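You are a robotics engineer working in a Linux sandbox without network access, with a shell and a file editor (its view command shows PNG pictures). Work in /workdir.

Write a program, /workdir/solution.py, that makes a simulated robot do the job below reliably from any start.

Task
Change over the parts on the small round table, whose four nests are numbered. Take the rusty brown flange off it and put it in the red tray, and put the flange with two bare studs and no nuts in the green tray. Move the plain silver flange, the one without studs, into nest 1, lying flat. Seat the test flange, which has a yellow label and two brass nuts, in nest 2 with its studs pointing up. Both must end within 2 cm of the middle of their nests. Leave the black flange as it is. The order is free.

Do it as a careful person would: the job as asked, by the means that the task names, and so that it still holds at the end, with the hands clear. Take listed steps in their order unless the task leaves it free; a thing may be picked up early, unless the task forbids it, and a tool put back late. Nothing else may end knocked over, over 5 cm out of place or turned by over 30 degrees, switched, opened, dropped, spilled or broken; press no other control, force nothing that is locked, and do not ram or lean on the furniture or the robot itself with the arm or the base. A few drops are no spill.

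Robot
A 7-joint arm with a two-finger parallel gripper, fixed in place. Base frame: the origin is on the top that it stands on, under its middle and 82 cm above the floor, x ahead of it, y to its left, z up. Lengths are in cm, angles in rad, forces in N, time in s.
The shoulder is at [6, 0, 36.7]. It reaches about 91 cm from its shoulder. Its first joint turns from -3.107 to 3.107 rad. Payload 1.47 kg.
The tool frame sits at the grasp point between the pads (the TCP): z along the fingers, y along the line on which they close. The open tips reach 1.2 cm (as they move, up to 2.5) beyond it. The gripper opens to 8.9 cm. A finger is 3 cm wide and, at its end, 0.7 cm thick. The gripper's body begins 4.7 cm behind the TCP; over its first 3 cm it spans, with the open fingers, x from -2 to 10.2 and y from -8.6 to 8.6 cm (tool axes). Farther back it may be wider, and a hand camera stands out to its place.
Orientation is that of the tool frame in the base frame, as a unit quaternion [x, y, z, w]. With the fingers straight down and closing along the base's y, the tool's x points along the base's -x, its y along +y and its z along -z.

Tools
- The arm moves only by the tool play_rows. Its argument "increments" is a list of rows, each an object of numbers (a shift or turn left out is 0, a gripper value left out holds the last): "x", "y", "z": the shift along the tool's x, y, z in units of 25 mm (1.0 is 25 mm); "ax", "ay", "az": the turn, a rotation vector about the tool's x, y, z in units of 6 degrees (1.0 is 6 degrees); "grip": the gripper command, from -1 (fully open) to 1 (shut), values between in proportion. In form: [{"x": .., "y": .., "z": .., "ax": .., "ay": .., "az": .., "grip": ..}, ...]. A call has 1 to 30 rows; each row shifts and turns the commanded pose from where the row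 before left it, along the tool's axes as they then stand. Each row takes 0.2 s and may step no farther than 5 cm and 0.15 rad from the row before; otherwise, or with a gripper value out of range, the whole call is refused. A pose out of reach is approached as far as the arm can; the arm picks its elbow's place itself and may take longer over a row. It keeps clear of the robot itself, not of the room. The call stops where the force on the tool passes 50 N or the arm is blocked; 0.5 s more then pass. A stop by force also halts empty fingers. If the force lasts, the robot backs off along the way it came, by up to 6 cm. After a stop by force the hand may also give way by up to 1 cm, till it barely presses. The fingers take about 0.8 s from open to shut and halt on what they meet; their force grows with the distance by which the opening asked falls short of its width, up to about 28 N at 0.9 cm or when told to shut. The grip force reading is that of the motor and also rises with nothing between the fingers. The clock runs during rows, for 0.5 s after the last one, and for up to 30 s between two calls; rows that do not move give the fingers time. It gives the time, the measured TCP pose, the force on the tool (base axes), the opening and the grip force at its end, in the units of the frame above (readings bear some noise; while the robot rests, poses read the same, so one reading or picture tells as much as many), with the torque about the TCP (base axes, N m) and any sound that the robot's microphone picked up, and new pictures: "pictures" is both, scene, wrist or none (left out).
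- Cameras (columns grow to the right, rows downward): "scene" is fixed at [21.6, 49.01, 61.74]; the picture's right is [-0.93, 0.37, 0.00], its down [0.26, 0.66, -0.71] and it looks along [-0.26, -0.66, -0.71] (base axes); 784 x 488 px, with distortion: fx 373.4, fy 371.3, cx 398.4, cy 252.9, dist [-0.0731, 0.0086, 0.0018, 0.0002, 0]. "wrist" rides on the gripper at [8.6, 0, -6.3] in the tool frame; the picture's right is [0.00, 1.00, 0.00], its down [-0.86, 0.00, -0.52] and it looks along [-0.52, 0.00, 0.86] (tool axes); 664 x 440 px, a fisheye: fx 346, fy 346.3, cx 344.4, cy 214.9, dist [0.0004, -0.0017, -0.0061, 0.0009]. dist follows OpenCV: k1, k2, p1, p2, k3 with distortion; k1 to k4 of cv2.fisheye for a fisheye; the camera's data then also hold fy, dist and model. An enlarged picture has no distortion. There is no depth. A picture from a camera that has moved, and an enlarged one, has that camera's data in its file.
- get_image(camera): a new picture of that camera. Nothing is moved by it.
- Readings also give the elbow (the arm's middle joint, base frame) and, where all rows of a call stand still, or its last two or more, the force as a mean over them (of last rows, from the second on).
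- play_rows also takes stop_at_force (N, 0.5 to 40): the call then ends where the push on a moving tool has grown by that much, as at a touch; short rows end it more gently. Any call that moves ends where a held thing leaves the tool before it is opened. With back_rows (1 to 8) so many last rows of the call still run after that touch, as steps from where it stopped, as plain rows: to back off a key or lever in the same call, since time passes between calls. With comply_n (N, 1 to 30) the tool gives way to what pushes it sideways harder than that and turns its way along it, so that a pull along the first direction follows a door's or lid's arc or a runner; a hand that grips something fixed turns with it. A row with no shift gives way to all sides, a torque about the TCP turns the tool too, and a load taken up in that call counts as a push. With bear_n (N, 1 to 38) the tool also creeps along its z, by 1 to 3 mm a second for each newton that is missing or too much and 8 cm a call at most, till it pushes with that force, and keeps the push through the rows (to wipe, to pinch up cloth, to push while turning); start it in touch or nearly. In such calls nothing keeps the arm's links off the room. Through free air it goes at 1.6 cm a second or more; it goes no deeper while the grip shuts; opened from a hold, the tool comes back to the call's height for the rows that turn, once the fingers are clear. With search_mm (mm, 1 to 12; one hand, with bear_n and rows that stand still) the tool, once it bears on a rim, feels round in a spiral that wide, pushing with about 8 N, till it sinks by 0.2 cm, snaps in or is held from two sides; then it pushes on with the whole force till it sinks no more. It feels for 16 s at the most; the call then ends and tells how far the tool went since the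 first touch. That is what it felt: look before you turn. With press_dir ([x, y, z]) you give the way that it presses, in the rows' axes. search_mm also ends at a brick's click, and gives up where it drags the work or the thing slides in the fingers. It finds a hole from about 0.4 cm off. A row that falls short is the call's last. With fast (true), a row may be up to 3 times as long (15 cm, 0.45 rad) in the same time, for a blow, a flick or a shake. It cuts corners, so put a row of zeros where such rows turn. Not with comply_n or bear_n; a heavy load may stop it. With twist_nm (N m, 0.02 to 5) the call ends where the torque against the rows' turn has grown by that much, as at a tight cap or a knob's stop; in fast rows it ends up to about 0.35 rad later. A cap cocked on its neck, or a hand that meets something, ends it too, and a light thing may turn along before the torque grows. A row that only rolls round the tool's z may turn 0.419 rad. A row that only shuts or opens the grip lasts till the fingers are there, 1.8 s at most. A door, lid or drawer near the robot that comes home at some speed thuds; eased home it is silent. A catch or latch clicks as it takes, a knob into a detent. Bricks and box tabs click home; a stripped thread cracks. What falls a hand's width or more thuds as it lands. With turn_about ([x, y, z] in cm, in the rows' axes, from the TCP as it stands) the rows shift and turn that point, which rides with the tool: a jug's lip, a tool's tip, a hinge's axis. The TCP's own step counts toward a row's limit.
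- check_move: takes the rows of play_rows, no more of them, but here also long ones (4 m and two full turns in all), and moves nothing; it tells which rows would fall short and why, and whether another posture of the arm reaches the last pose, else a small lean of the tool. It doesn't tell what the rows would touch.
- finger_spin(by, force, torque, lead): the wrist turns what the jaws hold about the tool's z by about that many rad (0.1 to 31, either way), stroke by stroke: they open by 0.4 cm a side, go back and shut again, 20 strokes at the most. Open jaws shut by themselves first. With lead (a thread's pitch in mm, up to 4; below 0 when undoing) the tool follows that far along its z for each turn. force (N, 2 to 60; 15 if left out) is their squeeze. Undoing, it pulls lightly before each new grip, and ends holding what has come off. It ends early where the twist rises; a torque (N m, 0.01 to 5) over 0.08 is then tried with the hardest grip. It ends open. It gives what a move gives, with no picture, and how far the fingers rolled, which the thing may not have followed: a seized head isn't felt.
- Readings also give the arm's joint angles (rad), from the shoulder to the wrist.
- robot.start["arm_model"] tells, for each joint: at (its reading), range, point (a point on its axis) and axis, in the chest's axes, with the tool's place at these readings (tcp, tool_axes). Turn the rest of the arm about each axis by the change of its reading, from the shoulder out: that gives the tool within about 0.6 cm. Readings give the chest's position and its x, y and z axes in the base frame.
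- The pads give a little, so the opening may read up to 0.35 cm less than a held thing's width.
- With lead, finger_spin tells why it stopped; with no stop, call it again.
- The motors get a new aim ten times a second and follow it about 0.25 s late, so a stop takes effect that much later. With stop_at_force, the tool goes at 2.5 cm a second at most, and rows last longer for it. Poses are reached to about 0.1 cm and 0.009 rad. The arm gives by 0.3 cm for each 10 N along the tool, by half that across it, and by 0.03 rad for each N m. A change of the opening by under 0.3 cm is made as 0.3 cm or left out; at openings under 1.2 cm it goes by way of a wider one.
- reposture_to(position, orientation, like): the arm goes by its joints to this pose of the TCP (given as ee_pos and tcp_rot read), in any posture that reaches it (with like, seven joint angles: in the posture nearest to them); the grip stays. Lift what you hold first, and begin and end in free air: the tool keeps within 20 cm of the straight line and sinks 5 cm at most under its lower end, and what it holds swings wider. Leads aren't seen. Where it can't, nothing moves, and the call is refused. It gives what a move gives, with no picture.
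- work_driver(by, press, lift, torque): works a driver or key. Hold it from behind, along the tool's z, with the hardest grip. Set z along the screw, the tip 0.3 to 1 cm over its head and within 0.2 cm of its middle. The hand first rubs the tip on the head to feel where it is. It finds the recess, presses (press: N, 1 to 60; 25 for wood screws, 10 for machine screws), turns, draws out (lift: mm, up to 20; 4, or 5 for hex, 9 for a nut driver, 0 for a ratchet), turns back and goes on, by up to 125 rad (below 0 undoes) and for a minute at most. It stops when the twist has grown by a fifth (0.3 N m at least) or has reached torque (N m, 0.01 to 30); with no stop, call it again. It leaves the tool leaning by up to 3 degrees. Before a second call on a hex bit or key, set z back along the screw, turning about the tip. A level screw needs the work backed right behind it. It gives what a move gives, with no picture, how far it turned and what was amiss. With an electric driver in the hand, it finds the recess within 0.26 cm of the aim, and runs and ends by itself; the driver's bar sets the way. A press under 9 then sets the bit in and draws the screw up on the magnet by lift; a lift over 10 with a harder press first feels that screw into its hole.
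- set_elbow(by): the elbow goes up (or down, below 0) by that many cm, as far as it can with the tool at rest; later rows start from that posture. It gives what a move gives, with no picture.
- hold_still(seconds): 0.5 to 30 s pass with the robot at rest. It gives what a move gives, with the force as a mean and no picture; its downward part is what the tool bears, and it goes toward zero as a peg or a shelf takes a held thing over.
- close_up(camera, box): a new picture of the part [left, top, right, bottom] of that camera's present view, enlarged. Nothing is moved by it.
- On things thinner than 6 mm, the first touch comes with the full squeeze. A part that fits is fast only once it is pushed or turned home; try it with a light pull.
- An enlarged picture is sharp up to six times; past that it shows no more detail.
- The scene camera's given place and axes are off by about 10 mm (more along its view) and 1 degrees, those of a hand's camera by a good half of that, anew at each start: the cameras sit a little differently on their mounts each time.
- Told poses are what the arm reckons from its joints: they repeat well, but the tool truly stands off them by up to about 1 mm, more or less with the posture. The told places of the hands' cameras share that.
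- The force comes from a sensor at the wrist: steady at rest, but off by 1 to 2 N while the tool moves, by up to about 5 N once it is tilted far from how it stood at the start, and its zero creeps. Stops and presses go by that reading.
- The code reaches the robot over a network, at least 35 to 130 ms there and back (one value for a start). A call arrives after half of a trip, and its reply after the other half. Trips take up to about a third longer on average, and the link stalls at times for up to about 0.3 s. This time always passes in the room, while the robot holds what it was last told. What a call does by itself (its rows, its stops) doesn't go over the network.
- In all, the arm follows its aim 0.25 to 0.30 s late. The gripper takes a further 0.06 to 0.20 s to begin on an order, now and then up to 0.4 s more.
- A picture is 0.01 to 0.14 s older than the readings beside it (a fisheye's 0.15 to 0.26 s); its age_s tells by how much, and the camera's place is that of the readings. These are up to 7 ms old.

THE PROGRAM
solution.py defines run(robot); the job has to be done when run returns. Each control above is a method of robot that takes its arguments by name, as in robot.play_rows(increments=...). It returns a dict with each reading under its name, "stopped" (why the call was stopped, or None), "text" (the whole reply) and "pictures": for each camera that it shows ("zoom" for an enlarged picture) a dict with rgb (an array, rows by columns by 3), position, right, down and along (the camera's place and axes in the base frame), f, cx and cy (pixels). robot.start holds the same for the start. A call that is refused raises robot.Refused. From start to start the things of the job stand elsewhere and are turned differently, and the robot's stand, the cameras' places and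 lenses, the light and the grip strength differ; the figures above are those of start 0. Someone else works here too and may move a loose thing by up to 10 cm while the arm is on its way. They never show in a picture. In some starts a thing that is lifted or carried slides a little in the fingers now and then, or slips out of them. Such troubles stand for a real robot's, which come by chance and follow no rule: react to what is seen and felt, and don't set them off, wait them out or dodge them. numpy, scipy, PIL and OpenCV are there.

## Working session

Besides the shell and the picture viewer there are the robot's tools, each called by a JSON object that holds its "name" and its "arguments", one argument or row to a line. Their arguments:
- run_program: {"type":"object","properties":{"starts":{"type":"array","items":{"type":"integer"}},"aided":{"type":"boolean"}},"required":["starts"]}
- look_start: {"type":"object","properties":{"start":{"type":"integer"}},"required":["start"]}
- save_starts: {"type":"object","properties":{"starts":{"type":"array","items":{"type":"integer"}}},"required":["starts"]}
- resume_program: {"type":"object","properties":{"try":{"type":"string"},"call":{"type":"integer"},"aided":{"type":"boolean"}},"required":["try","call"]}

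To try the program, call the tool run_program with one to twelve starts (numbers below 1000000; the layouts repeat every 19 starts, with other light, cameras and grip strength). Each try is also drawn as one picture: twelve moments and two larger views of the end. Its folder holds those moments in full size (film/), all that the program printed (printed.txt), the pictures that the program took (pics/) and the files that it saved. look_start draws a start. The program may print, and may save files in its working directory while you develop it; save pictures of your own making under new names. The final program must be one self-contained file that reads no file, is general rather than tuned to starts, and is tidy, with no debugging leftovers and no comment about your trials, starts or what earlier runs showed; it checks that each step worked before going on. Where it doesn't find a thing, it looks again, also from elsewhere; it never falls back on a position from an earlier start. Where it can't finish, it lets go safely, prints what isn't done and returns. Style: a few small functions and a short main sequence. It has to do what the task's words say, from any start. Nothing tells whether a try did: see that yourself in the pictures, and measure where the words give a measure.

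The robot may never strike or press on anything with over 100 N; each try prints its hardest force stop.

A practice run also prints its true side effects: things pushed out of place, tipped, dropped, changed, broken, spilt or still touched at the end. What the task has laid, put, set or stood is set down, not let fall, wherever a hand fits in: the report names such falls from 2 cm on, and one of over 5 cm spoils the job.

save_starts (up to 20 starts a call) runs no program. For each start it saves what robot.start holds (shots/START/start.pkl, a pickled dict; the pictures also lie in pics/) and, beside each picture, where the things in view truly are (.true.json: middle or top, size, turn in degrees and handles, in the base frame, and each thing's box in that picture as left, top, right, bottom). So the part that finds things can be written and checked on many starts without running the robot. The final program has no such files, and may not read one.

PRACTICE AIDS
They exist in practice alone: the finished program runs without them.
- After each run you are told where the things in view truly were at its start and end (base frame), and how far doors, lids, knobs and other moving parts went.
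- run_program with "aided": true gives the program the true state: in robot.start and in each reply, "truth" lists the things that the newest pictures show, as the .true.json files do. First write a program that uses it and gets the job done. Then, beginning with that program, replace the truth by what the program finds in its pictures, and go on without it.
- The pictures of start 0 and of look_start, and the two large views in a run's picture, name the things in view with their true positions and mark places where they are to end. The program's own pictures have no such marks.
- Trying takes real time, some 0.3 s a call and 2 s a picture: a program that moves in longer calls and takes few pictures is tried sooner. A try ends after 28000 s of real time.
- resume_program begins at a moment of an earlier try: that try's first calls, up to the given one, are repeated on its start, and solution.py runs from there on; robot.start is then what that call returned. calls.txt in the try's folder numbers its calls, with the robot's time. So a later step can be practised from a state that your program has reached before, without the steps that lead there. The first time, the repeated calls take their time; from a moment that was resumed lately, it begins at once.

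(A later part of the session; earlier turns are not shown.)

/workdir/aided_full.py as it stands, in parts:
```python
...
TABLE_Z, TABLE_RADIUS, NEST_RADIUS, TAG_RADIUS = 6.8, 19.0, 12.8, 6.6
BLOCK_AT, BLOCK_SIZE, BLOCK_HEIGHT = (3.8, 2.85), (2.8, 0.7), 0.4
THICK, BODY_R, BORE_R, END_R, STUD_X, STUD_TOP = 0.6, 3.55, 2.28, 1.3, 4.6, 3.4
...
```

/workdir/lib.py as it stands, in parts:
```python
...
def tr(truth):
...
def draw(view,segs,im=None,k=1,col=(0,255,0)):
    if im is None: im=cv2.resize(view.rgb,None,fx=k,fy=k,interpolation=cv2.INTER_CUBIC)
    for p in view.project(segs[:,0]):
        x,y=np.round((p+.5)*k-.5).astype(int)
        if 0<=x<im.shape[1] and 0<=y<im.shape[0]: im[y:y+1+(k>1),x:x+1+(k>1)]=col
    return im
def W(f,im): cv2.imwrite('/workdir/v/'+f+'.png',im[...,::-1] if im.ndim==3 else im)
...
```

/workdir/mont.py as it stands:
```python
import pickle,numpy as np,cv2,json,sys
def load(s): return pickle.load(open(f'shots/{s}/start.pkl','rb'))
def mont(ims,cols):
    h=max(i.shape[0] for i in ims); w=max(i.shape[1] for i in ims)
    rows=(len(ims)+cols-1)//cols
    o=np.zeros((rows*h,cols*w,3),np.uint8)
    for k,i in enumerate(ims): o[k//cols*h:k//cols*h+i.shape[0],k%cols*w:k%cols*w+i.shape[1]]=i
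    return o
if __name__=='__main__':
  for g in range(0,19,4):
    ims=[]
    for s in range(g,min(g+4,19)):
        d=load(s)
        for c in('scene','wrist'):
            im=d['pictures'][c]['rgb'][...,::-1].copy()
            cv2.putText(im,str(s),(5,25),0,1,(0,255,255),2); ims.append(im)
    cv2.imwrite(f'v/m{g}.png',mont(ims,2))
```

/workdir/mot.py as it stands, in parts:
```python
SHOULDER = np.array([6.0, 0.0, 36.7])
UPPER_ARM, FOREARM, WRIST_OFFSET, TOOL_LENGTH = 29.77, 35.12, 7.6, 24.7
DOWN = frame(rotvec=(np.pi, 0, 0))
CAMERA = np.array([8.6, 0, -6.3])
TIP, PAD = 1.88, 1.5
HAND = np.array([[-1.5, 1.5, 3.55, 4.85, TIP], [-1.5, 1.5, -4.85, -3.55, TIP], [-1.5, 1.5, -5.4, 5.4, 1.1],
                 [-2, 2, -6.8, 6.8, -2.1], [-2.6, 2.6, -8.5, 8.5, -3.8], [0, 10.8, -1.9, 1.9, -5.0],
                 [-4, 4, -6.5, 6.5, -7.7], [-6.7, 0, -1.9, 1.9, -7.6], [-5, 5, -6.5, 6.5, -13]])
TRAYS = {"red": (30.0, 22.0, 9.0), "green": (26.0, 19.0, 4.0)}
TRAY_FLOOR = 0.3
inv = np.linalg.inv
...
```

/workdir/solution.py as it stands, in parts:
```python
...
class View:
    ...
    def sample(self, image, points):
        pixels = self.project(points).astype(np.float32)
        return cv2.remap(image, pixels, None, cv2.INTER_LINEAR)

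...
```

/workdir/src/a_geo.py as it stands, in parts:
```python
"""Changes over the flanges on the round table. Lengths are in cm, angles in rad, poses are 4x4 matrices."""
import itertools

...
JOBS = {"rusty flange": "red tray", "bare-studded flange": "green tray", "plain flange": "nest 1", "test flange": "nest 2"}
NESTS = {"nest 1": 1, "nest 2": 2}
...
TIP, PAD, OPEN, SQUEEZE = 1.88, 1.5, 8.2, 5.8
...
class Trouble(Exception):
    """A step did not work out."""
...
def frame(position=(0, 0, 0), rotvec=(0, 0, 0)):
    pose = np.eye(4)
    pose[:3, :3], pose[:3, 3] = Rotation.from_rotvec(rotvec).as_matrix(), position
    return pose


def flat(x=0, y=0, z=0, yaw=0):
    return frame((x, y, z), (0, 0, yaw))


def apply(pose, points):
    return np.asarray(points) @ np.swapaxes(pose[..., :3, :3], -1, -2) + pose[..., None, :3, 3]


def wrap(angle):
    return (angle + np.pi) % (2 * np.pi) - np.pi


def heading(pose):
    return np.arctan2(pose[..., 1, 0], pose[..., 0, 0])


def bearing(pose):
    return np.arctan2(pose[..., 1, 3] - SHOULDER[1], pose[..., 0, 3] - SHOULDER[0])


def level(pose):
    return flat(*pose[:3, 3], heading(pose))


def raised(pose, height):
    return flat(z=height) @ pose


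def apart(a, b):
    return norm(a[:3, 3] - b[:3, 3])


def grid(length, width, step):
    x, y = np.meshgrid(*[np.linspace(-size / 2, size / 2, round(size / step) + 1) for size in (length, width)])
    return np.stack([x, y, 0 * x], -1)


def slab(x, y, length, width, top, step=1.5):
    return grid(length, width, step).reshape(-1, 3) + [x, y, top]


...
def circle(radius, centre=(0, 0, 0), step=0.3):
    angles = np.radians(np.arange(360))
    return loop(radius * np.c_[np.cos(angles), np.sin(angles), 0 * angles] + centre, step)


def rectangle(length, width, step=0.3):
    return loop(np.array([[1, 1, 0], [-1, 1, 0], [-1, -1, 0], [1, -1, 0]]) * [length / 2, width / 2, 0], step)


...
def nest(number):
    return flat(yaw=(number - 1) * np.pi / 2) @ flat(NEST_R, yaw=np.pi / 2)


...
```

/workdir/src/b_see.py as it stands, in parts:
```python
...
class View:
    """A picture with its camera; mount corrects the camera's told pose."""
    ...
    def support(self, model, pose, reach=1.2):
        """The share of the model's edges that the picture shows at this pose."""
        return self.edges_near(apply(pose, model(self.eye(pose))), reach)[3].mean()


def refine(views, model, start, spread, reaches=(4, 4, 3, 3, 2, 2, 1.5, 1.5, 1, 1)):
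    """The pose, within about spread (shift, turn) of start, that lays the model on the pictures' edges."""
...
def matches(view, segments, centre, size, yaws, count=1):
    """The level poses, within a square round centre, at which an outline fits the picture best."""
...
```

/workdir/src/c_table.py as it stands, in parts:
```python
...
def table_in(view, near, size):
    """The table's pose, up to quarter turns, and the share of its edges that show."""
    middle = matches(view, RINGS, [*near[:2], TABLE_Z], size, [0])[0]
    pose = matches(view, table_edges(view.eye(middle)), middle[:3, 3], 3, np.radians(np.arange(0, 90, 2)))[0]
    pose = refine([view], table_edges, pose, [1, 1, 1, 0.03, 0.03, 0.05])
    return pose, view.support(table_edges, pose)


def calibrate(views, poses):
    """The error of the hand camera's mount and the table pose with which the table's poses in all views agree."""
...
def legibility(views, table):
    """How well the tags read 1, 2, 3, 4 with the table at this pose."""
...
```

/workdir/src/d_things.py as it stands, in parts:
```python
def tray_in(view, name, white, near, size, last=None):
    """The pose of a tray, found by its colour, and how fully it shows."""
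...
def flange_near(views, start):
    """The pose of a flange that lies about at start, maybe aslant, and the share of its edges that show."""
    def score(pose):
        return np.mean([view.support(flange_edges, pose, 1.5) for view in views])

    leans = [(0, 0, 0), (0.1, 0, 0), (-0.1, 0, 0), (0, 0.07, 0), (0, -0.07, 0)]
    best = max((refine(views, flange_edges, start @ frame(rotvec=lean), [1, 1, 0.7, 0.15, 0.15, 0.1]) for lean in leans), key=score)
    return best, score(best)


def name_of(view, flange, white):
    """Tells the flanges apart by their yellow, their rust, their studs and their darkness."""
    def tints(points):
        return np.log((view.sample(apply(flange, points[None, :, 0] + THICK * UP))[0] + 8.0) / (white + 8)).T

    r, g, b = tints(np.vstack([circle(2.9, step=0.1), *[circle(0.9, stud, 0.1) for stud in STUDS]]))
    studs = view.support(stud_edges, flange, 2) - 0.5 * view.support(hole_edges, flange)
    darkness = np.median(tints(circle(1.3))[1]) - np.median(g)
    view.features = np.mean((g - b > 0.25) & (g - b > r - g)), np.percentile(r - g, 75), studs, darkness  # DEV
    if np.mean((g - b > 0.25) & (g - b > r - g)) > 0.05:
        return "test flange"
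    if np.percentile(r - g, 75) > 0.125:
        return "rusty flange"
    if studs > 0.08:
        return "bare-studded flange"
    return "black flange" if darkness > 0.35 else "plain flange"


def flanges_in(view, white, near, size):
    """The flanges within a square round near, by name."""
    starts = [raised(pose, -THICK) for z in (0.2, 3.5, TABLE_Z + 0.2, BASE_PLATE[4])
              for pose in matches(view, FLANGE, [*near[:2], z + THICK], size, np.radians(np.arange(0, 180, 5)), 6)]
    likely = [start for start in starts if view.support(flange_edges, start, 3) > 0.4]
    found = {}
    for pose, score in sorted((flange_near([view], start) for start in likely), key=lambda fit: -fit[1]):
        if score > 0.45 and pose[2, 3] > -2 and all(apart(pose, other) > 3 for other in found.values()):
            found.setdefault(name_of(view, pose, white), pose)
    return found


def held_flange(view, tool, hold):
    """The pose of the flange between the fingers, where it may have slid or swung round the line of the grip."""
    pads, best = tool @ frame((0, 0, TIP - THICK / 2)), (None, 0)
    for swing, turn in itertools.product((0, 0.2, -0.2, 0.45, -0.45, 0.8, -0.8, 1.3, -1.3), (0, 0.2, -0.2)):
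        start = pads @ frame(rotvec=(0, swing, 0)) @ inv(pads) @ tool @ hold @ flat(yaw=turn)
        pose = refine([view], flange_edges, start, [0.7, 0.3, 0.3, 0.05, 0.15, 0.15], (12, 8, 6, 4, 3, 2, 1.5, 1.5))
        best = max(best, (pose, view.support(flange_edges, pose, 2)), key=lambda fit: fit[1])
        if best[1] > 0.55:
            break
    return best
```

```bash
cd /workdir && python - <<'EOF'
s=open('src/d_things.py').read()
a=s.index('def flanges_in');b=s.index('def held_flange')
s=s[:a]+s[b:]
s=s.replace("[1, 1, 0.7, 0.15, 0.15, 0.1]","[1, 1, 0.15, 0.1, 0.1, 0.1]")
s=s.replace('''> 0.05:
        return "test''','''> 0.07:
        return "test''').replace('''    if studs > 0.08:
        return "bare-studded flange"
    return "black flange" if darkness > 0.35 else "plain flange"
''','''    if darkness > 0.5:
        return "black flange"
    if studs > 0.25:
        return "bare-studded flange"
    return "plain flange" if studs < -0.1 and darkness < 0.2 else None
''').replace("and their darkness.","and their darkness; None if in doubt.")
open('src/d_things.py','w').write(s)
EOF
cat > src/e_scene.py <<'EOF'


class Scene:
    """What has been seen so far: the table's pose and colour, and the poses of trays and flanges by name."""

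    def __init__(self):
        self.table, self.white, self.things = None, None, {}

    def floor_at(self, pose):
        """The height of what a flange would lie on at this place."""
        def within(base, x, y, length, width):
            return (abs((inv(base) @ pose)[:2, 3] - [x, y]) < [length / 2, width / 2]).all()

        floors = [0, TABLE_Z * (norm((pose - self.table)[:2, 3]) < TABLE_R), BASE_PLATE[4] * within(flat(), *BASE_PLATE[:4])]
        floors += [TABLE_Z + box[4] for box in EQUIPMENT if within(self.table, *box[:4])]
        floors += [TRAY_FLOOR for name in TRAYS if name in self.things and within(self.things[name], 0, 0, *TRAYS[name][:2])]
        return max(floors)

    def obstacles(self, above=-1, without=None):
        """Points on the tops of all that the hand must keep clear of."""
        parts = [slab(*BASE_PLATE), slab(*POLE), circle(7, SHOULDER, 1.5)[:, 0]]
        if self.table is not None:
            disc = [circle(radius, step=1)[:, 0] for radius in (TABLE_R, 16, 13, 10, 7)]
            fixed = [*disc, RINGS[:, 0], BLOCKS[:, 0] + BLOCK_HEIGHT * UP, SENSOR, *[slab(*box, 2.5) for box in EQUIPMENT]]
            parts.append(apply(self.table, np.vstack(fixed)))
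        for name, pose in self.things.items():
            if name in TRAYS:
                length, width, height = TRAYS[name]
                parts.append(apply(pose, rectangle(length - 0.8, width - 0.8, 0.8)[:, 0] + height * UP))
            elif name != without:
                parts.append(apply(pose, np.vstack([FLANGE + THICK * UP, *[STUD_TOPS[::2]] * (name in STUDDED)])[:, 0]))
        points = np.vstack(parts)
        return points[points[:, 2] > above]

    def note_flanges(self, view, near, size):
        """Notes the flanges that show within a square round near, and gives their names."""
        starts = [raised(top, -THICK) for floor in (0, TABLE_Z - 1.5, TABLE_Z, BASE_PLATE[4])
                  for top in matches(view, FLANGE, [*near[:2], floor + 0.2 + THICK], size, np.radians(np.arange(0, 180, 5)), 6)
                  if abs(self.floor_at(top) - floor) < 1]
        fits = [flange_near([view], start) for start in starts if view.support(flange_edges, start, 3) > 0.4]
        found = {}
        for pose, score in sorted(fits, key=lambda fit: -fit[1]):
            name = name_of(view, pose, self.white)
            if name and score > 0.48 and all(apart(pose, other) > 2 for other in found.values()):
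                found.setdefault(name, pose)
        self.things = {name: pose for name, pose in self.things.items()
                       if name in TRAYS or all(apart(pose, new) > 0.6 for new in found.values())} | found
        return list(found)

    def note(self, name, view, near, size):
        """Notes where the named thing shows in this view, and tells whether it does."""
        if name not in TRAYS:
            return name in self.note_flanges(view, near, size)
        pose, score = tray_in(view, name, self.white, near, size)
        if score > 0.45 or (score > 0.08 and name not in self.things):
            self.things[name] = pose
        return score > 0.45
EOF
cat > src/f_plan.py <<'EOF'


# ---------------------------------------------------------------- planning

def reachable(poses):
    back = SHOULDER - poses[..., :3, 3] + TOOL_LENGTH * poses[..., :3, 2]
    axial = (back * poses[..., :3, 2]).sum(-1)
    span = np.hypot(axial, np.sqrt((back ** 2).sum(-1) - axial ** 2) - WRIST_OFFSET)
    return (span < UPPER_ARM + FOREARM - 0.6) & (abs(wrap(heading(poses) - bearing(poses))) < 2.4)


def clearance(poses, points, boxes=HAND):
    """For each pose, about how far the boxes stay from the points; a gap below counts threefold."""
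    places = poses[:, :2, 3]
    points = points[((points[:, :2] > places.min(0) - 22) & (points[:, :2] < places.max(0) + 22)).all(1)]
    x, y, z = np.moveaxis(apply(inv(poses).astype("f4"), points.astype("f4")), -1, 0)
    return np.min([np.maximum.reduce([x0 - x, x - x1, y0 - y, y - y1, 3 * (z - z1)]).min(-1, initial=9)
                   for x0, x1, y0, y1, z1 in boxes.astype("f4")], 0)


def awkwardness(poses, points):
    """A cost for each pose of the hand: infinite out of reach, high near obstacles, low with the wrist straight."""
    cost, ok = np.full(len(poses), np.inf), reachable(poses)
    if ok.any():
        gap, twist = clearance(poses[ok], points), wrap(heading(poses[ok]) - bearing(poses[ok]))
        cost[ok] = 10 * np.maximum(0.6 - gap, 0) ** 2 + 5 * (gap < 0.1) + 0.1 * twist ** 2
    return cost


def viewpoint(scene, target, distance, side):
    """A tool pose that has the target in the middle of the hand camera's picture, or None."""
    poses = np.array([flat(*target, bearing(frame(target))) @ frame(rotvec=(0, -tilt, 0)) @ flat(yaw=side) @ DOWN
                      @ frame(distance * np.array([0.42, 0, -0.91]) - CAMERA) for tilt in np.radians(np.arange(0, 80, 5))])
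    free = reachable(poses) & (clearance(poses, scene.obstacles()) > 2) & (norm((poses[:, :3, 3] - SHOULDER)[:, :2], axis=1) > 17)
    return poses[free.argmax()] if free.any() else None


def grasps(flange, floor):
    """Tool poses that take the flange across its round middle, with a cost for each."""
    options = []
    leans = [(0, shift) for shift in (0, -0.5, 0.5, -1, 1)] + [(tilt, 0) for tilt in np.radians([-8, 8, -16, 16, 22, 28, 34, 40, 46])]
    for turn, (tilt, shift), rise in itertools.product(np.radians([0, -9, 9, -18, 18, -26, 26]), leans, (0.05, BLOCK_HEIGHT + 0.08)):
        sides = apply(flange @ flat(yaw=turn), [[0, -BODY_R, THICK], [0, BODY_R, THICK]])
        edge = min(PAD, 0.1 / np.sin(abs(tilt))) if tilt else PAD
        z = max(floor + rise, sides[:, 2].min() - 1.2) + edge * np.sin(abs(tilt))
        overlap = sides[:, 2].min() - z
        cost = 0.5 * abs(turn) + 3 * abs(tilt) + 0.5 * (tilt != 0) + 0.3 * shift ** 2 + 30 * max(0.45 - overlap, 0) ** 2
        options += [(flat(*flange[:2, 3], z, heading(flange) + turn + flip) @ frame(rotvec=(0, -tilt, 0)) @ DOWN
                     @ frame((np.sign(tilt) * (PAD - edge) + shift, 0, -TIP)), cost) for flip in (0, np.pi)]
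    return map(np.array, zip(*options))


def spots(scene, name):
    """Poses in which the named flange can be let go at its goal, with a cost for each."""
    goal = JOBS[name]
    if goal in NESTS:
        poses = np.array([scene.table @ nest(NESTS[goal]) @ flat(z=z, yaw=yaw) for z in (0, 0.55) for yaw in (0, np.pi)])
        gap = clearance(poses @ DOWN, scene.obstacles(TABLE_Z + BLOCK_HEIGHT + 0.05, name), FOOTPRINT - [0, 0, 0, 0, -1])
        cost, free = np.array([0, 0, 1, 1]), gap > -0.2
    else:
        length, width, _ = TRAYS[goal]
        poses = np.array([scene.things[goal] @ flat(x, y, TRAY_FLOOR, yaw) for yaw in np.arange(12) * np.pi / 6
                          for x, y, _ in slab(0, 0, length - 10, width - 10, 0, 2.3)])
        gap = clearance(poses @ DOWN, scene.obstacles(0.5, name), FOOTPRINT)
        cost, free = 0.1 * np.maximum(4.5 - gap, 0) ** 2, gap > 1
    if not free.any():
        raise Trouble(f"no room in {goal}")
    return poses[free], cost[free]


def placing(scene, name, hold, options):
    """The best tool pose for setting the flange down on one of the options, and its cost."""
    poses = options[0] @ inv(hold)
    cost = options[1] + awkwardness(poses, scene.obstacles(options[0][0, 2, 3] + 0.1, name))
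    return poses[cost.argmin()], cost.min()


def picking(scene, name):
    """The grasp that suits both the flange's place and its goal."""
    flange, options = scene.things[name], spots(scene, name)
    floor = scene.floor_at(flange)
    poses, cost = grasps(flange, floor)
    cost += awkwardness(poses, scene.obstacles(floor + 0.1, name))
    best, least = None, np.inf
    for i in np.argsort(cost)[:60]:
        if cost[i] < least:
            total = cost[i] + placing(scene, name, inv(poses[i]) @ level(flange), options)[1]
            best, least = (poses[i], total) if total < least else (best, least)
    print(f"   grasp cost {least:.1f}", None if best is None else np.round([*best[:3, 3], np.degrees(wrap(heading(best) - bearing(best))), np.degrees(np.arcsin(best[2, 0]))], 1))  # DEV
    if best is None:
        raise Trouble(f"{name} or {JOBS[name]} is out of reach")
    return best


def way_out(scene, name, tool):
    """The tool pose just above this one from which hand and flange can go straight up, clear of overhangs."""
    flange, shifts = scene.things[name], np.array([flat(*shift) for shift in slab(0, 0, 16, 16, 0.8, 1)])
    points = scene.obstacles(flange[2, 3] + 1.6, name)
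    gap = np.min([clearance(shifts @ level(flange) @ DOWN, points, FOOTPRINT),
                  *[clearance(raised(shifts @ tool, height), points) for height in (0, 3, 6)]], 0)
    cost = norm(shifts[:, :2, 3], axis=1) + 8 * np.maximum(0.8 - gap, 0) + 99 * ~reachable(shifts @ tool)
    return shifts[cost.argmin()] @ tool


def line(start, goal, step):
    turn = Rotation.from_matrix(start[:3, :3].T @ goal[:3, :3]).as_rotvec()
    count = int(max(apart(start, goal) / step, norm(turn) / 0.13)) + 1
    return [frame((goal - start)[:3, 3] * part) @ start @ frame(rotvec=turn * part) for part in np.linspace(0, 1, count + 1)[1:]]


def arc(start, goal):
    """A way round the robot."""
    def polar(pose):
        local = inv(flat(*SHOULDER, bearing(pose))) @ pose @ DOWN
        return np.r_[bearing(pose), local[:3, 3], Rotation.from_matrix(local[:3, :3]).as_rotvec()]

    a, b = polar(start), polar(goal)
    swing = abs(b[0] - a[0])
    count = int(max((swing * max(a[1], b[1]) + norm((b - a)[1:4])) / 4.5, (swing + norm((b - a)[4:])) / 0.14)) + 1
    return [flat(*SHOULDER, q[0]) @ frame(q[1:4], q[4:]) @ DOWN for q in np.linspace(a, b, count + 1)[1:]]


def route(start, goal, points, hold=None):
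    """A way up, across and down, as low as the hand and the flange in it can safely go."""
    options = []
    for height in np.arange(12, 48, 1.5):
        ends = [raised(pose, max(height - pose[2, 3], 0)) for pose in (start, goal)]
        across = np.array([ends[0], *arc(*ends)])
        sunk = raised(across, -2)
        gap = clearance(sunk, points)
        if hold is not None:
            gap = np.minimum(gap, clearance(sunk @ hold @ DOWN, points, FOOTPRINT))
        options.append((np.maximum(1.5 - gap, 0).sum() + 0.01 * height, line(start, ends[0], 4) + [*across[1:]] + line(ends[1], goal, 4)))
        if gap.min() > 1.5:
            break
    return min(options, key=lambda option: option[0])[1]
EOF
cat > src/g_arm.py <<'EOF'


# ---------------------------------------------------------------- moving

class Arm:
    """The robot; hold is the pose of the gripped flange in the tool frame, or None."""

    def __init__(self, robot):
        self.robot, self.state, self.mount, self.hold = robot, robot.start, np.eye(4), None

    @property
    def pose(self):
        return frame(self.state["ee_pos"], Rotation.from_quat(self.state["tcp_rot"]).as_rotvec())

    def gripping(self):
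        return abs(self.state["opening"] - 2 * BODY_R) < 0.5

    def play(self, poses, **options):
        rows = []
        for a, b in zip([self.pose, *poses], [*poses, *[poses[-1]] * 3]) if False else itertools.pairwise([self.pose, *poses, *[poses[-1]] * 3]):
            step = inv(a) @ b
            turn = Rotation.from_matrix(step[:3, :3]).as_rotvec(degrees=True) / 6
            rows.append(dict(zip(("x", "y", "z", "ax", "ay", "az"), map(float, [*step[:3, 3] / 2.5, *turn]))))
        for first in range(0, len(rows), 30):
            self.state = self.robot.play_rows(increments=rows[first:first + 30], **options)
            if self.hold is not None and ("left the tool" in (self.state["stopped"] or "") or not self.gripping()):
                self.hold = None
                raise Trouble("the flange slipped out")
            if self.state["stopped"] or "out of reach" in self.state["text"]:
                break

    def follow(self, poses):
        self.play(poses)
        if self.state["stopped"] or apart(self.pose, poses[-1]) > 0.7:
            raise Trouble(self.state["stopped"] or "the arm fell short")

    def feel(self, goal, step=2.0, force=4):
        """Goes straight towards goal till it touches something, and tells how far short it stopped."""
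        self.play(line(self.pose, goal, step), stop_at_force=force)
        return apart(self.pose, goal)

    def grip(self, opening):
        self.state = self.robot.play_rows(increments=[{"grip": float(np.clip(1 - opening / 4.45, -1, 1))}])

    def unwind(self):
        """Goes up and into the posture in which the whole arm stands in one upright plane."""
        self.play(line(self.pose, raised(self.pose, max(36 - self.pose[2, 3], 0)), 3))
        turn, r, h = bearing(self.pose), 40 - WRIST_OFFSET, 40 + TOOL_LENGTH - SHOULDER[2]
        goal = flat(*SHOULDER[:2], 40, turn) @ flat(40) @ DOWN
        self.state = self.robot.reposture_to(position=goal[:3, 3].tolist(), like=[float(turn), -0.2, 0, 1.9, 0, 1.5, 0],
                                             orientation=Rotation.from_matrix(goal[:3, :3]).as_quat().tolist())

    def look(self):
        return View(self.robot.get_image(camera="wrist")["pictures"]["wrist"], self.mount)
EOF
python - <<'EOF'
import numpy as np
U,F=29.77,35.12
r=40-7.6;h=40+24.7-36.7;span=np.hypot(r,h)
lift=np.arctan2(r,h)-np.arccos((U*U+span**2-F*F)/(2*U*span))-.177
bend=np.arccos((U*U+F*F-span**2)/(2*U*F))-.4
print(lift,np.pi-bend,bend-lift)
EOF
grep -h "^\[" runs/006_start*/printed.txt | head; python --version
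```

```text
-0.2671882280617373 2.1079553751920685 1.3008255064594618
[0.169, -0.265, -0.002, 2.105, 0.002, 1.302, 0.0]
[-0.361, -0.271, 0.005, 2.11, 0.002, 1.297, -0.002]
[0.895, -0.269, 0.065, 2.108, 0.014, 1.3, -0.01]
[0.798, -0.267, 0.024, 2.107, 0.007, 1.302, -0.01]
Python 3.13.15
```

```bash
cd /workdir && ls -la src && wc -l src/* && tail -25 src/g_arm.py
```

```text
total 48
drwxr-xr-x 2 agent agent 4096 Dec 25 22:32 .
drwxr-xr-x 8 agent agent 4096 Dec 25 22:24 ..
-rw-r--r-- 1 agent agent 6243 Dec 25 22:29 a_geo.py
-rw-r--r-- 1 agent agent 5418 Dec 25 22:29 b_see.py
-rw-r--r-- 1 agent agent 1901 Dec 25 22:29 c_table.py
-rw-r--r-- 1 agent agent 3385 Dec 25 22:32 d_things.py
-rw-r--r-- 1 agent agent 3247 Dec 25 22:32 e_scene.py
-rw-r--r-- 1 agent agent 7359 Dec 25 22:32 f_plan.py
-rw-r--r-- 1 agent agent 2685 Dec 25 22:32 g_arm.py
  158 src/a_geo.py
   96 src/b_see.py
   38 src/c_table.py
   63 src/d_things.py
   57 src/e_scene.py
  136 src/f_plan.py
   54 src/g_arm.py
  602 total
                break

    def follow(self, poses):
        self.play(poses)
        if self.state["stopped"] or apart(self.pose, poses[-1]) > 0.7:
            raise Trouble(self.state["stopped"] or "the arm fell short")

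    def feel(self, goal, step=2.0, force=4):
        """Goes straight towards goal till it touches something, and tells how far short it stopped."""
        self.play(line(self.pose, goal, step), stop_at_force=force)
        return apart(self.pose, goal)

    def grip(self, opening):
        self.state = self.robot.play_rows(increments=[{"grip": float(np.clip(1 - opening / 4.45, -1, 1))}])

    def unwind(self):
        """Goes up and into the posture in which the whole arm stands in one upright plane."""
        self.play(line(self.pose, raised(self.pose, max(36 - self.pose[2, 3], 0)), 3))
        turn, r, h = bearing(self.pose), 40 - WRIST_OFFSET, 40 + TOOL_LENGTH - SHOULDER[2]
        goal = flat(*SHOULDER[:2], 40, turn) @ flat(40) @ DOWN
        self.state = self.robot.reposture_to(position=goal[:3, 3].tolist(), like=[float(turn), -0.2, 0, 1.9, 0, 1.5, 0],
                                             orientation=Rotation.from_matrix(goal[:3, :3]).as_quat().tolist())

    def look(self):
        return View(self.robot.get_image(camera="wrist")["pictures"]["wrist"], self.mount)
```

```bash
cd /workdir && grep -A3 "test grasp" runs/006_start0/printed.txt | cut -c1-200; python - <<'EOF'
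s=open('src/g_arm.py').read()
s=s.replace("zip([self.pose, *poses], [*poses, *[poses[-1]] * 3]) if False else ","")
s=s.replace("turn, r, h = bearing(self.pose), 40 - WRIST_OFFSET, 40 + TOOL_LENGTH - SHOULDER[2]","turn = float(bearing(self.pose))")
s=s.replace("like=[float(turn), -0.2, 0, 1.9, 0, 1.5, 0]","like=[turn, -0.27, 0, 2.11, 0, 1.3, 0]")
s=s.replace('''    def unwind(self):''','''    def release(self):
        self.hold = None
        self.grip(OPEN)
        self.feel(self.pose @ frame((0, 0, -5)), force=10)

    def unwind(self):''')
open('src/g_arm.py','w').write(s)
s=open('src/e_scene.py').read()
s=s.replace("self.table, self.white, self.things = None, None, {}","self.table, self.white, self.things, self.failed_grasps = None, None, {}, []")
s=s[:s.index("    def note(self")]+'''    def note(self, name, view, near, size):
        """Notes where the named thing shows in this view, and tells how well it does, from 0 to 1."""
        if name not in TRAYS:
            return float(name in self.note_flanges(view, near, size))
        pose, score = tray_in(view, name, self.white, near, size)
        if score < 0.08:
            return 0
        self.things[name] = pose
        return score
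'''
open('src/e_scene.py','w').write(s)
s=open('src/f_plan.py').read()
s=s.replace('''    best, least = None, np.inf
''','''    for failed in scene.failed_grasps:
        cost += 2 * (abs(poses - failed)[:, :3] < [0.08, 0.08, 0.08, 0.3]).all((1, 2))
    best, least = None, np.inf
''')
open('src/f_plan.py','w').write(s)
EOF
cat > src/h_job.py <<'EOF'


# ---------------------------------------------------------------- the job

def travel(arm, scene, goal, without=None):
    arm.follow(route(arm.pose, goal, scene.obstacles(without=without), arm.hold))


def look_at(arm, scene, target, distance, side=0):
    """A picture of the target from above, turned to one side; None where the hand can't go there."""
    pose = viewpoint(scene, target, distance, side)
    if pose is not None:
        travel(arm, scene, pose)
        return arm.look()


def sweep(near):
    """Places that between them show all the bench within reach, the nearest first."""
    places = [(flat(*SHOULDER[:2], 0, turn) @ flat(radius))[:3, 3] for radius in (38, 68) for turn in np.radians(range(-90, 91, 45))]
    return sorted(places, key=lambda place: norm(place - near))


def find_table(arm, scene):
    """Finds the table, calibrates the hand camera on it, reads its numbers and notes what else shows."""
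    glimpses = [table_in(View(picture), (30, 0), 170) for picture in arm.robot.start["pictures"].values()]
    guess = max(glimpses, key=lambda fit: fit[1])[0][:3, 3]
    for place in [guess, *sweep(guess)]:
        view = look_at(arm, scene, place, 38)
        table, score = table_in(view, place, 70) if view else (None, 0)
        if score < 0.35:
            continue
        views = [view, *filter(None, (look_at(arm, scene, table[:3, 3], 27, side) for side in (-1.3, 1.3)))]
        poses, scores = zip(*[table_in(view, table[:3, 3], 10) for view in views])
        if len(views) == 3 and min(scores) > 0.35:
            break
    else:
        raise Trouble("the round table is nowhere to be seen")
    arm.mount, table = calibrate(views, poses)
    views = [View(view.picture, arm.mount) for view in views]
    scene.table = max((table @ flat(yaw=k * np.pi / 2) for k in range(4)), key=lambda pose: legibility(views, pose))
    scene.white = np.median(views[0].sample(apply(table, grid(26, 26, 0.5))), (0, 1))
    for view, name in itertools.product(views[::-1], (*TRAYS, "test flange")):
        scene.note(name, view, table[:3, 3], 110)


def find(arm, scene, name):
    """Looks for a tray or flange where it was last seen, then all round, and measures it from above."""
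    close, last = 42 if name in TRAYS else 22, scene.things.get(name, scene.table)[:3, 3]
    looks = [(last, close, 0), (last, close + 8, 1), (last, close + 8, -1)] * (name in scene.things)
    for target, distance, side in looks + [(place, 45, 0) for place in sweep(last)]:
        for _ in range(3):
            view = look_at(arm, scene, target, distance, side)
            score = scene.note(name, view, target, 1.6 * distance) if view else 0
            if not score:
                break
            seen = scene.things[name][:3, 3]
            if score > 0.4 and distance < close + 10 and norm(seen - target) < close / 6:
                return view
            target, distance = seen, close
    raise Trouble(f"the {name} is nowhere to be seen")


def inspect_goal(arm, scene, goal):
    if goal in TRAYS:
        find(arm, scene, goal)
        return
    middle = (scene.table @ nest(NESTS[goal]))[:3, 3]
    view = look_at(arm, scene, middle, 26)
    if view:
        scene.note_flanges(view, middle, 30)


def pick(arm, scene, name):
    """Takes the flange, after a last look at it from just above, and lifts it clear."""
    grasp, expected = picking(scene, name), scene.things[name]
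    arm.grip(OPEN)
    travel(arm, scene, grasp @ frame((0, 0, -6)))
    blocked = arm.feel(grasp @ frame((0, 0, -1.3))) > 0.3
    flange, score = flange_near([arm.look()], expected)
    if score < 0.35 or apart(flange, expected) > 0.6 or abs(wrap(heading(flange) - heading(expected))) > 0.08:
        raise Trouble(f"the {name} is no longer where it was")
    if blocked or arm.feel(flat(*(flange - expected)[:2, 3]) @ grasp, 0.25) > 0.25:
        scene.failed_grasps.append(grasp)
        raise Trouble("the hand touched something on its way down")
    arm.grip(SQUEEZE)
    if not arm.gripping():
        scene.failed_grasps.append(grasp)
        raise Trouble(f"the fingers missed the {name}")
    arm.hold, clear = inv(arm.pose) @ flange, way_out(scene, name, arm.pose)
    arm.follow([raised(arm.pose, 0.8), *line(raised(arm.pose, 0.8), clear, 1.5), raised(clear, 1)])


def check_hold(arm):
    """Measures how the flange sits in the fingers now, and gives the picture."""
    view = arm.look()
    flange, score = held_flange(view, arm.pose, arm.hold)
    if score < 0.35:
        raise Trouble("the flange can't be made out in the fingers")
    arm.hold = inv(arm.pose) @ flange
    return view


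def place(arm, scene, name):
    """Carries the held flange to its goal and sets it down by feel, looking again as it gets near."""
    def target(options):
        return placing(scene, name, inv(arm.pose) @ level(arm.pose @ arm.hold), options)[0]

    goal = JOBS[name]
    for _ in range(3):
        check_hold(arm)
        options = spots(scene, name)
        travel(arm, scene, raised(target(options), TRAYS[goal][2] + 2 if goal in TRAYS else 4), name)
        view = check_hold(arm)
        if goal in NESTS or apart(tray_in(view, goal, scene.white, arm.pose[:3, 3], 50, scene.things[goal])[0], scene.things[goal]) < 2:
            break
        find(arm, scene, goal)
    above = raised(target(options), 1.2)
    if arm.feel(above) > 0.5:
        raise Trouble(f"something is in the way at {goal}")
    view = check_hold(arm)
    if goal in NESTS:
        scene.table = refine([view], table_edges, scene.table, [0.1, 0.1, 1e-3, 1e-4, 1e-4, 0.01])
    nearest = min(spots(scene, name)[0], key=lambda spot: abs(spot - raised(level(arm.pose @ arm.hold), -1.2)).sum())
    down = target((nearest[None], np.zeros(1)))
    arm.feel(raised(down, 1), 0.5)
    arm.feel(raised(down, -0.9), 0.12, 3)
    scene.things[name] = level(arm.pose @ arm.hold)
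    arm.release()


def is_done(arm, scene, name):
    """Looks whether the flange lies on the floor of its tray, or flat between the blocks of its nest."""
    goal, views = JOBS[name], [find(arm, scene, name)]
    if goal in TRAYS:
        x, y, z = (inv(scene.things[goal]) @ scene.things[name])[:3, 3]
        return abs(x) < TRAYS[goal][0] / 2 - 3 and abs(y) < TRAYS[goal][1] / 2 - 3 and z < 1.5
    views += filter(None, [look_at(arm, scene, scene.things[name][:3, 3], 20, 1.4)])
    table = refine(views, table_edges, scene.table, [0.1, 0.1, 1e-3, 1e-4, 1e-4, 0.01])
    seat = inv(table @ nest(NESTS[goal])) @ flange_near(views, scene.things[name])[0]
    print("   seat", np.round([*seat[:3, 3], np.degrees(np.arcsin(seat[1, 0])), np.degrees(np.arccos(seat[2, 2]))], 2))  # DEV
    return norm(seat[:2, 3]) < 0.6 and abs(seat[1, 0]) < 0.13 and seat[2, 3] < 0.25 and seat[2, 2] > np.cos(0.045)


def transfer(arm, scene, name):
    """Moves one flange to its goal; if that fails with the flange in hand, puts it back."""
    inspect_goal(arm, scene, JOBS[name])
    find(arm, scene, name)
    try:
        pick(arm, scene, name)
        origin = arm.pose
        try:
            place(arm, scene, name)
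        except Trouble:
            if arm.hold is not None:
                travel(arm, scene, origin, name)
            raise
    except Trouble:
        if arm.lost_at is not None:
            scene.things[name], arm.lost_at = flat(*arm.lost_at[:2, 3], scene.floor_at(arm.lost_at)), None
        raise


def let_go(arm):
    """Sets down whatever is still held, opens the hand and takes it up out of the way."""
    if arm.hold is not None:
        with contextlib.suppress(Trouble):
            arm.feel(raised(arm.pose, 0.5 - arm.pose[2, 3]), 0.5, 3)
    arm.release()
    arm.unwind()


def attempt(step, arm, *arguments):
    """Runs a step and gives its result; after any trouble it lets go and gives False."""
    try:
        return step(arm, *arguments) is not False
    except (Trouble, arm.robot.Refused) as trouble:
        print(f"Trouble: {trouble}")
        let_go(arm)
        return False


def run(robot):
    arm, scene, undone = Arm(robot), Scene(), list(JOBS)
    arm.unwind()
    if attempt(find_table, arm, scene):
        for _ in range(2):
            for name in undone:
                any(attempt(transfer, arm, scene, name) and attempt(is_done, arm, scene, name) for _ in range(4))
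            undone = [name for name in JOBS if not attempt(is_done, arm, scene, name)]
            if not undone:
                break
    arm.unwind()
    print("\n".join(f"Not done: the {name} is not in {JOBS[name]}." for name in undone) or "All four flanges are in place.")
EOF
python - <<'EOF'
s=open('/workdir/src/h_job.py').read()
s=s.replace("return abs(x) < TRAYS[goal][0] / 2 - 3 and abs(y) < TRAYS[goal][1] / 2 - 3 and z < 1.5","return bool(abs(x) < TRAYS[goal][0] / 2 - 3 and abs(y) < TRAYS[goal][1] / 2 - 3 and z < 1.5)")
s=s.replace("return norm(seat[:2, 3]) < 0.6 and abs(seat[1, 0]) < 0.13 and seat[2, 3] < 0.25 and seat[2, 2] > np.cos(0.045)","return bool(norm(seat[:2, 3]) < 0.6 and abs(seat[1, 0]) < 0.13 and seat[2, 3] < 0.25 and seat[2, 2] > np.cos(0.045))")
open('/workdir/src/h_job.py','w').write(s)
s=open('/workdir/src/g_arm.py').read()
s=s.replace("self.robot, self.state, self.mount, self.hold = robot, robot.start, np.eye(4), None","self.robot, self.state, self.mount, self.hold, self.lost_at = robot, robot.start, np.eye(4), None, None")
s=s.replace('''                self.hold = None
                raise''','''                self.hold, self.lost_at = None, self.pose
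                raise''')
open('/workdir/src/g_arm.py','w').write(s)
s=open('/workdir/src/a_geo.py').read()
s=s.replace("import itertools","import contextlib\nimport itertools")
open('/workdir/src/a_geo.py','w').write(s)
EOF
cat > src/z_debug.py <<'EOF'


# ---- development logging (not part of the final program)
import pickle, sys, io, builtins, traceback
_LOG, _TXT, _ARM = [], [], []
_print = builtins.print
def print(*a):
    line = f"{_ARM[0].state['time'] if _ARM else 0:5.0f} " + " ".join(map(str, a))
    _TXT.append(line)
    if not line[6:].startswith(" "): _print(line[:170])
def _wrap(name, show=None):
    f = globals()[name]
    def g(*a, **k):
        _TXT.append(f"{_ARM[0].state['time'] if _ARM else 0:5.0f} > {name} {[x for x in a if isinstance(x, str)]}")
        r = f(*a, **k)
        if show: print("   ", name, show(r, a))
        return r
    globals()[name] = g
def _p(p): return np.round([*p[:3, 3], np.degrees(heading(p)), np.degrees(np.arccos(np.clip(abs(p[2, 2]), 0, 1)))], 2).tolist()
_wrap("find", lambda r, a: _p(a[1].things[a[2]])); _wrap("pick"); _wrap("place"); _wrap("let_go")
_wrap("is_done", lambda r, a: r)
_wrap("check_hold", lambda r, a: (_p(a[0].hold), a[0].state["opening"], a[0].state["force"]))
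_wrap("find_table", lambda r, a: (_p(a[1].table), a[0].mount[:3, 3].round(2), {k: _p(v) for k, v in a[1].things.items()}))
_init, _play, _feel = Arm.__init__, Arm.play, Arm.feel
def _i(self, robot): _init(self, robot); _ARM.append(self)
def _look(self):
    r = self.robot.get_image(camera="wrist"); fr = sys._getframe(1); names = []
    while fr and len(names) < 6: names.append(fr.f_code.co_name); fr = fr.f_back
    pic = dict(r["pictures"]["wrist"]); v = View(dict(pic), self.mount)
    pic["rgb"] = cv2.imencode(".png", pic["rgb"])[1]
    tag = "<".join(n for n in names if n not in ("g", "<genexpr>", "attempt", "look_at", "run", "_run"))
    _LOG.append(dict(tag=tag, pic=pic, truth=r.get("truth"), pose=self.pose, mount=self.mount, hold=self.hold, time=self.state["time"]))
    _TXT.append(f"{self.state['time']:5.0f}   pic {len(_LOG) - 1} {tag} {_p(self.pose)} elbow {self.state['elbow']} J {np.round(self.state['joint angles'], 1).tolist()}")
    return v
def _pl(self, poses, **o):
    try: _play(self, poses, **o)
    finally:
        s = self.state
        if (s["stopped"] and "as much as was asked" not in s["stopped"]) or "reach" in s["text"]:
            print("!", s["stopped"], [l for l in s["text"].split("\n") if "reach" in l], s["ee_pos"], s["force"], s["joint angles"])
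def _f(self, goal, *a, **k):
    r = _feel(self, goal, *a, **k)
    if r > 0.12: print("    felt short", round(r, 2), self.state["ee_pos"], self.state["force"])
    return r
Arm.__init__, Arm.look, Arm.play, Arm.feel = _i, _look, _pl, _f
_run = run
def run(robot):
    try: _run(robot)
    except Exception: print(traceback.format_exc()[-600:]); _print(traceback.format_exc()[-900:])
    finally:
        pickle.dump(_LOG, open("log.pkl", "wb")); open("log.txt", "w").write("\n".join(_TXT))
EOF
cat > build.sh <<'EOF'
#!/bin/bash
cd /workdir
if [ "$1" = final ]; then cat src/[a-y]_*.py | grep -v '# DEV$' > solution.py; else cat src/*.py > solution.py; fi
python -m py_compile solution.py && wc -l solution.py
EOF
chmod +x build.sh; ./build.sh
cat > t10.py <<'EOF'
from lib import *
allt=pickle.load(open('allt.pkl','rb'))
for s in range(19):
    T=tr(list(allt[s].values()));S=Scene();S.table=T['table'];S.things={k:v for k,v in T.items() if k!='table' and not k.startswith('tilt')}
    S.things.setdefault('red tray',flat(4,-38,0,1.5));print(s);t=time.time()
    for n in JOBS:
        try:
            g=picking(S,n);w=way_out(S,n,g);hold=inv(g)@level(S.things[n]);p,c=placing(S,n,hold,spots(S,n))
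            r=np.array(route(raised(w,1),raised(p,4),S.obstacles(without=n),hold))
            print('      ',n,'out',(w-g)[:2,3],'top',r[:,2,3].max().round(1),'reach',reachable(r).all(),[viewpoint(S,S.things[n][:3,3],22,a) is not None for a in (0,1,-1)])
            S.things[n]=p@hold
        except Trouble as e: print('     ',e)
    print('   table views',[viewpoint(S,S.table[:3,3],d,a) is not None for d,a in ((38,0),(27,-1.3),(27,1.3))],round(time.time()-t,1))
EOF
python t10.py | awk '/grasp cost/{g=$0;next} {print $0, g; g=""}' | sed 's/  */ /g; s/\[True, True, True\]//; s/reach True//; s/out \[0. 0.\]//; s/grasp cost//; s/ flange//' | paste -sd' ' | sed 's/table views/\n/g' | cut -c1-330
```

```text
test grasp cost 0.63 [-6.1 31.6  1.9] side -30 tilt 0 d 171
  err [ 0.    0.04 -0.04] [1.707, 0.475, 0.089, 2.621, -0.63, 0.058, 1.0]
  shut 7.24 [0.1, -0.2, 1.5] [-0.01  0.04 -0.02]
  lifted [ 0.02 -0.06  1.92] yaw 171 tilt 0 open 7.24 F [0.0, -0.1, -2.9] ff 27.3
855 solution.py
0   rusty  top 13.5    0.1 [30.9 -2.6 8.7 60. 0. ]  bare-studded  top 15.0    0.2 [ 44.7 -11.2 8.7 -47.9 0. ]  plain  top 12.7    0.2 [ 41.5 10.3 8.7 -16.2 0. ]  test  top 12.7  [True, False, True]  0.5 [ -6.1 31.6 1.9 -30. 0. ]  
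  0.4  1   rusty  top 13.5    0.3 [ 28.7 -2.5 8.7 -83.7 0. ]  bare-studded  top 19.5    0.3 [ 45.2 -12. 8.7 52. 0. ]  plain  top 12.7    0.2 [ 41.5 10.3 8.7 -16.2 0. ]  test  top 13.5    0.5 [ -1. 38.6 1.9 -19.3 0. ]  
  0.3  2   rusty  top 13.5    0.4 [31.1 -2.8 8.7 52.4 0. ]  bare-studded  top 13.5    0.3 [ 42.1 -17.9 8.7 -4.6 0. ]  plain  top 12.7    0.2 [ 41.5 10.3 8.7 -16.2 0. ]  test out [0. 1.] top 15.0    2.0 [ 3.7 26.6 2.1 -13.9 -8. ]  
  0.4  3   rusty  top 13.5    1.2 [ 28.9 19. 8.7 -39.7 0. ]  bare-studded  top 15.0    2.1 [ 42. 3.9 9.2 -83.2 0. ]  plain  top 13.3    1.5 [ 38.5 32.8 8.7 -19.2 0. ]  test  top 13.5    0.5 [ 0.1 41.2 1.9 -17.1 0. ]  
  0.3  4   rusty  top 13.5    0.1 [ 32.2 1.5 8.7 -25.3 0. ]  bare-studded  top 13.5    0.4 [ 44.5 -12.1 8.7 -46.6 0. ]  plain  top 13.3    1.4 [38.7 12.5 8.7 5.1 0. ]  test  top 13.5    0.5 [ 7.6 36.4 1.9 -6.5 0. ]  
  0.3  5   rusty  top 15.0    0.0 [30.7 14.4 8.7 27.8 0. ]  bare-studded  top 12.0    0.3 [ 37.8 1.5 8.7 -27.7 0. ]  plain  top 13.3    1.5 [ 38.6 32.6 8.7 -19. 0. ]  test  top 13.5    0.5 [ 8.2 41.8 1.9 -6. 0. ]  
  0.3  6   rusty  top 15.0    0.1 [28.7 17.5 8.7 52.4 0. ]  bare-studded out [ 0. -1.] top 15.0    0.2 [44.9 7.6 8.7 39.9 0. ]  plain  top 12.7    0.1 [ 41.5 30.3 8.7 -40.5 0. ]  test  top 13.5    0.5 [ 0.1 33. 1.9 -19.1 0. ]  
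  0.3  7   rusty  top 13.5    0.2 [ 31.3 13.2 8.7 -68.6 0. ]  bare-studded out [0. 1.] top 12.0    0.7 [44.3 9.4 8.7 87.2 0. ]  plain  top 12.7    0.1 [ 41.5 30.3 8.7 -40.5 0. ]  test out [0. 3.] top 15.0    2.0 [ 5.2 25. 2.1 -10.8 -8. ]  
  0.3  8   rusty  top 15.0    0.1 [31.8 3.1 8.7 51.1 0. ]  bare-studded  top 13.5    1.0 [ 41.7 -10.3 8.9 16.1 8. ]  plain  top 12.7    0.2 [ 41.5 15.3 8.7 -23.3 0. ]  test  top 12.7    0.5 [ -5.7 39.5 1.9 -25.5 0. ]  
  0.3  9   rusty  top 15.0    0.2 [32.4 -2.8 8.7 57. 0. ]  bare-studded  top 13.5    1.0 [ 41.6 -15.2 8.9 23.1 8. ]  plain  top 12.7    0.2 [ 41.5 10.3 8.7 -16.2 0. ]  test  top 15.0    1.3 [ 8. 28.1 1.9 -21.9 0. ]  
  0.3  10   rusty  top 15.0    0.1 [ 31.5 -2. 8.7 -47.5 0. ]  bare-studded  top 13.5    1.1 [ 41.7 -15.3 8.9 23.2 8. ]  plain  top 13.3    1.5 [ 44.4 12.5 8.7 -44.1 0. ]  test  top 12.7    0.5 [ -4.6 39.8 1.9 -23.9 0. ]  
  0.3  11   rusty  top 15.0    0.0 [31.7 14.3 8.7 11.9 0. ]  bare-studded  top 13.5    1.1 [41.7 4.7 8.9 -7.5 8. ]  plain  top 12.7    0.1 [ 41.5 30.3 8.7 -40.5 0. ]  test  top 13.5    0.5 [ 0.4 43.9 1.9 -16.3 0. ]  
  0.3  12   rusty  top 13.5    0.2 [ 28.7 -7.5 8.7 -71.7 0. ]  bare-studded  top 13.5    1.1 [ 41.7 -20.3 8.9 29.6 8. ]  plain  top 12.7    0.2 [41.5 5.3 8.7 -8.5 0. ]  test out [0. 1.] top 13.3  [False, False, False]  1.6 [ -2.5 28.1 1.9 -42.8 0. ]  
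  0.4  13   rusty  top 13.5    0.0 [68. 27.4 8.7 21.2 0. ]  bare-studded  top 12.0    17.5 [68.1 13.9 8.9 27.4 8. ]  plain  top 13.8    5.8 [ 81.9 28.4 9.2 -39.5 46. ]  test or nest 2 is out of reach  inf None  
  0.3  14   rusty  top 13.5    0.1 [ 31.3 4.1 8.7 -50.2 0. ]  bare-studded out [ 0. -1.] top 15.0    2.4 [ 42.2 -5.5 8.9 -82.4 -8. ]  plain  top 13.3    1.5 [38.6 22.5 8.7 -8.6 0. ]  test  top 13.5    0.5 [ 0.7 37.1 1.9 -17.1 0. ]  
  0.5  15   rusty  top 13.5    0.1 [ 47.5 -28.7 8.7 34.7 0. ]  bare-studded  top 12.0    1.2 [ 34.7 -41.7 8.9 -34.5 8. ]  plain  top 12.7    0.1 [ 60.3 -41.5 8.7 -52.6 0. ]  test or nest 2 is out of reach  inf None  
  0.2  16   rusty  top 13.5    0.6 [ 67. -30.2 8.7 26.3 0. ]  bare-studded  top 13.5    6.3 [ 54.9 -41. 9.3 -68. 40. ]  plain  top 13.8    4.7 [ 77.8 -37.5 9.3 -37.4 40. ]  test  top 13.5    1.7 [83.9 5.2 2.4 -3.8 22. ]  
  0.3  17   rusty  top 15.0    0.3 [30.6 -0.9 8.7 56.1 0. ]  bare-studded  top 13.5    1.4 [ 42.6 -10.2 9.1 12.6 16. ]  plain  top 12.7    0.2 [ 41.5 15.3 8.7 -23.3 0. ]  test  top 13.5    0.5 [ -4.9 37.4 1.9 -25.2 0. ]  
  0.3  18   rusty  top 13.5    0.3 [ 32.1 6.4 8.7 -79.8 0. ]  bare-studded out [-1. 0.] top 15.0    0.2 [ 45.7 -7.3 8.7 -45.6 0. ]  plain  top 12.7    0.2 [ 41.5 15.3 8.7 -23.3 0. ]  test  top 13.5    0.5 [ -0.5 38.5 1.9 -18.6 0. ]  
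  0.3 
```

```bash
cd /workdir && cat > t11.py <<'EOF'
from lib import *
ims=[]
for s in (7,0,3):
  log=pickle.load(open(f'runs/006_start{s}/log.pkl','rb'));m=np.load(f'runs/006_start{s}/mount.npy')
  for l in log:
    if l['tag'] in('flange test',):
        v=View(l['pic'],m);im=v.rgb.copy();im=np.clip(255*(im/255)**.6,0,255).astype('u1')
        for z in (10,15,20,25): draw(v,circle(3,(-9.5,17,z)),im)
        for z in (10,8): draw(v,rectangle(27,33.5)+[0,4.25,z],im,col=(255,0,0))
        ims.append(im)
for s in (11,19,30):
    v=View(load(s)['pictures']['scene']);im=v.rgb.copy()
    for z in (10,20,30,40,50): draw(v,circle(3,(-9.5,17,z)),im)
    draw(v,rectangle(27,33.5)+[0,4.25,10],im,col=(255,0,0));ims.append(im[:440,120:])
W('a',mont(ims,3))
EOF
python t11.py
```

```text
(no output)
```

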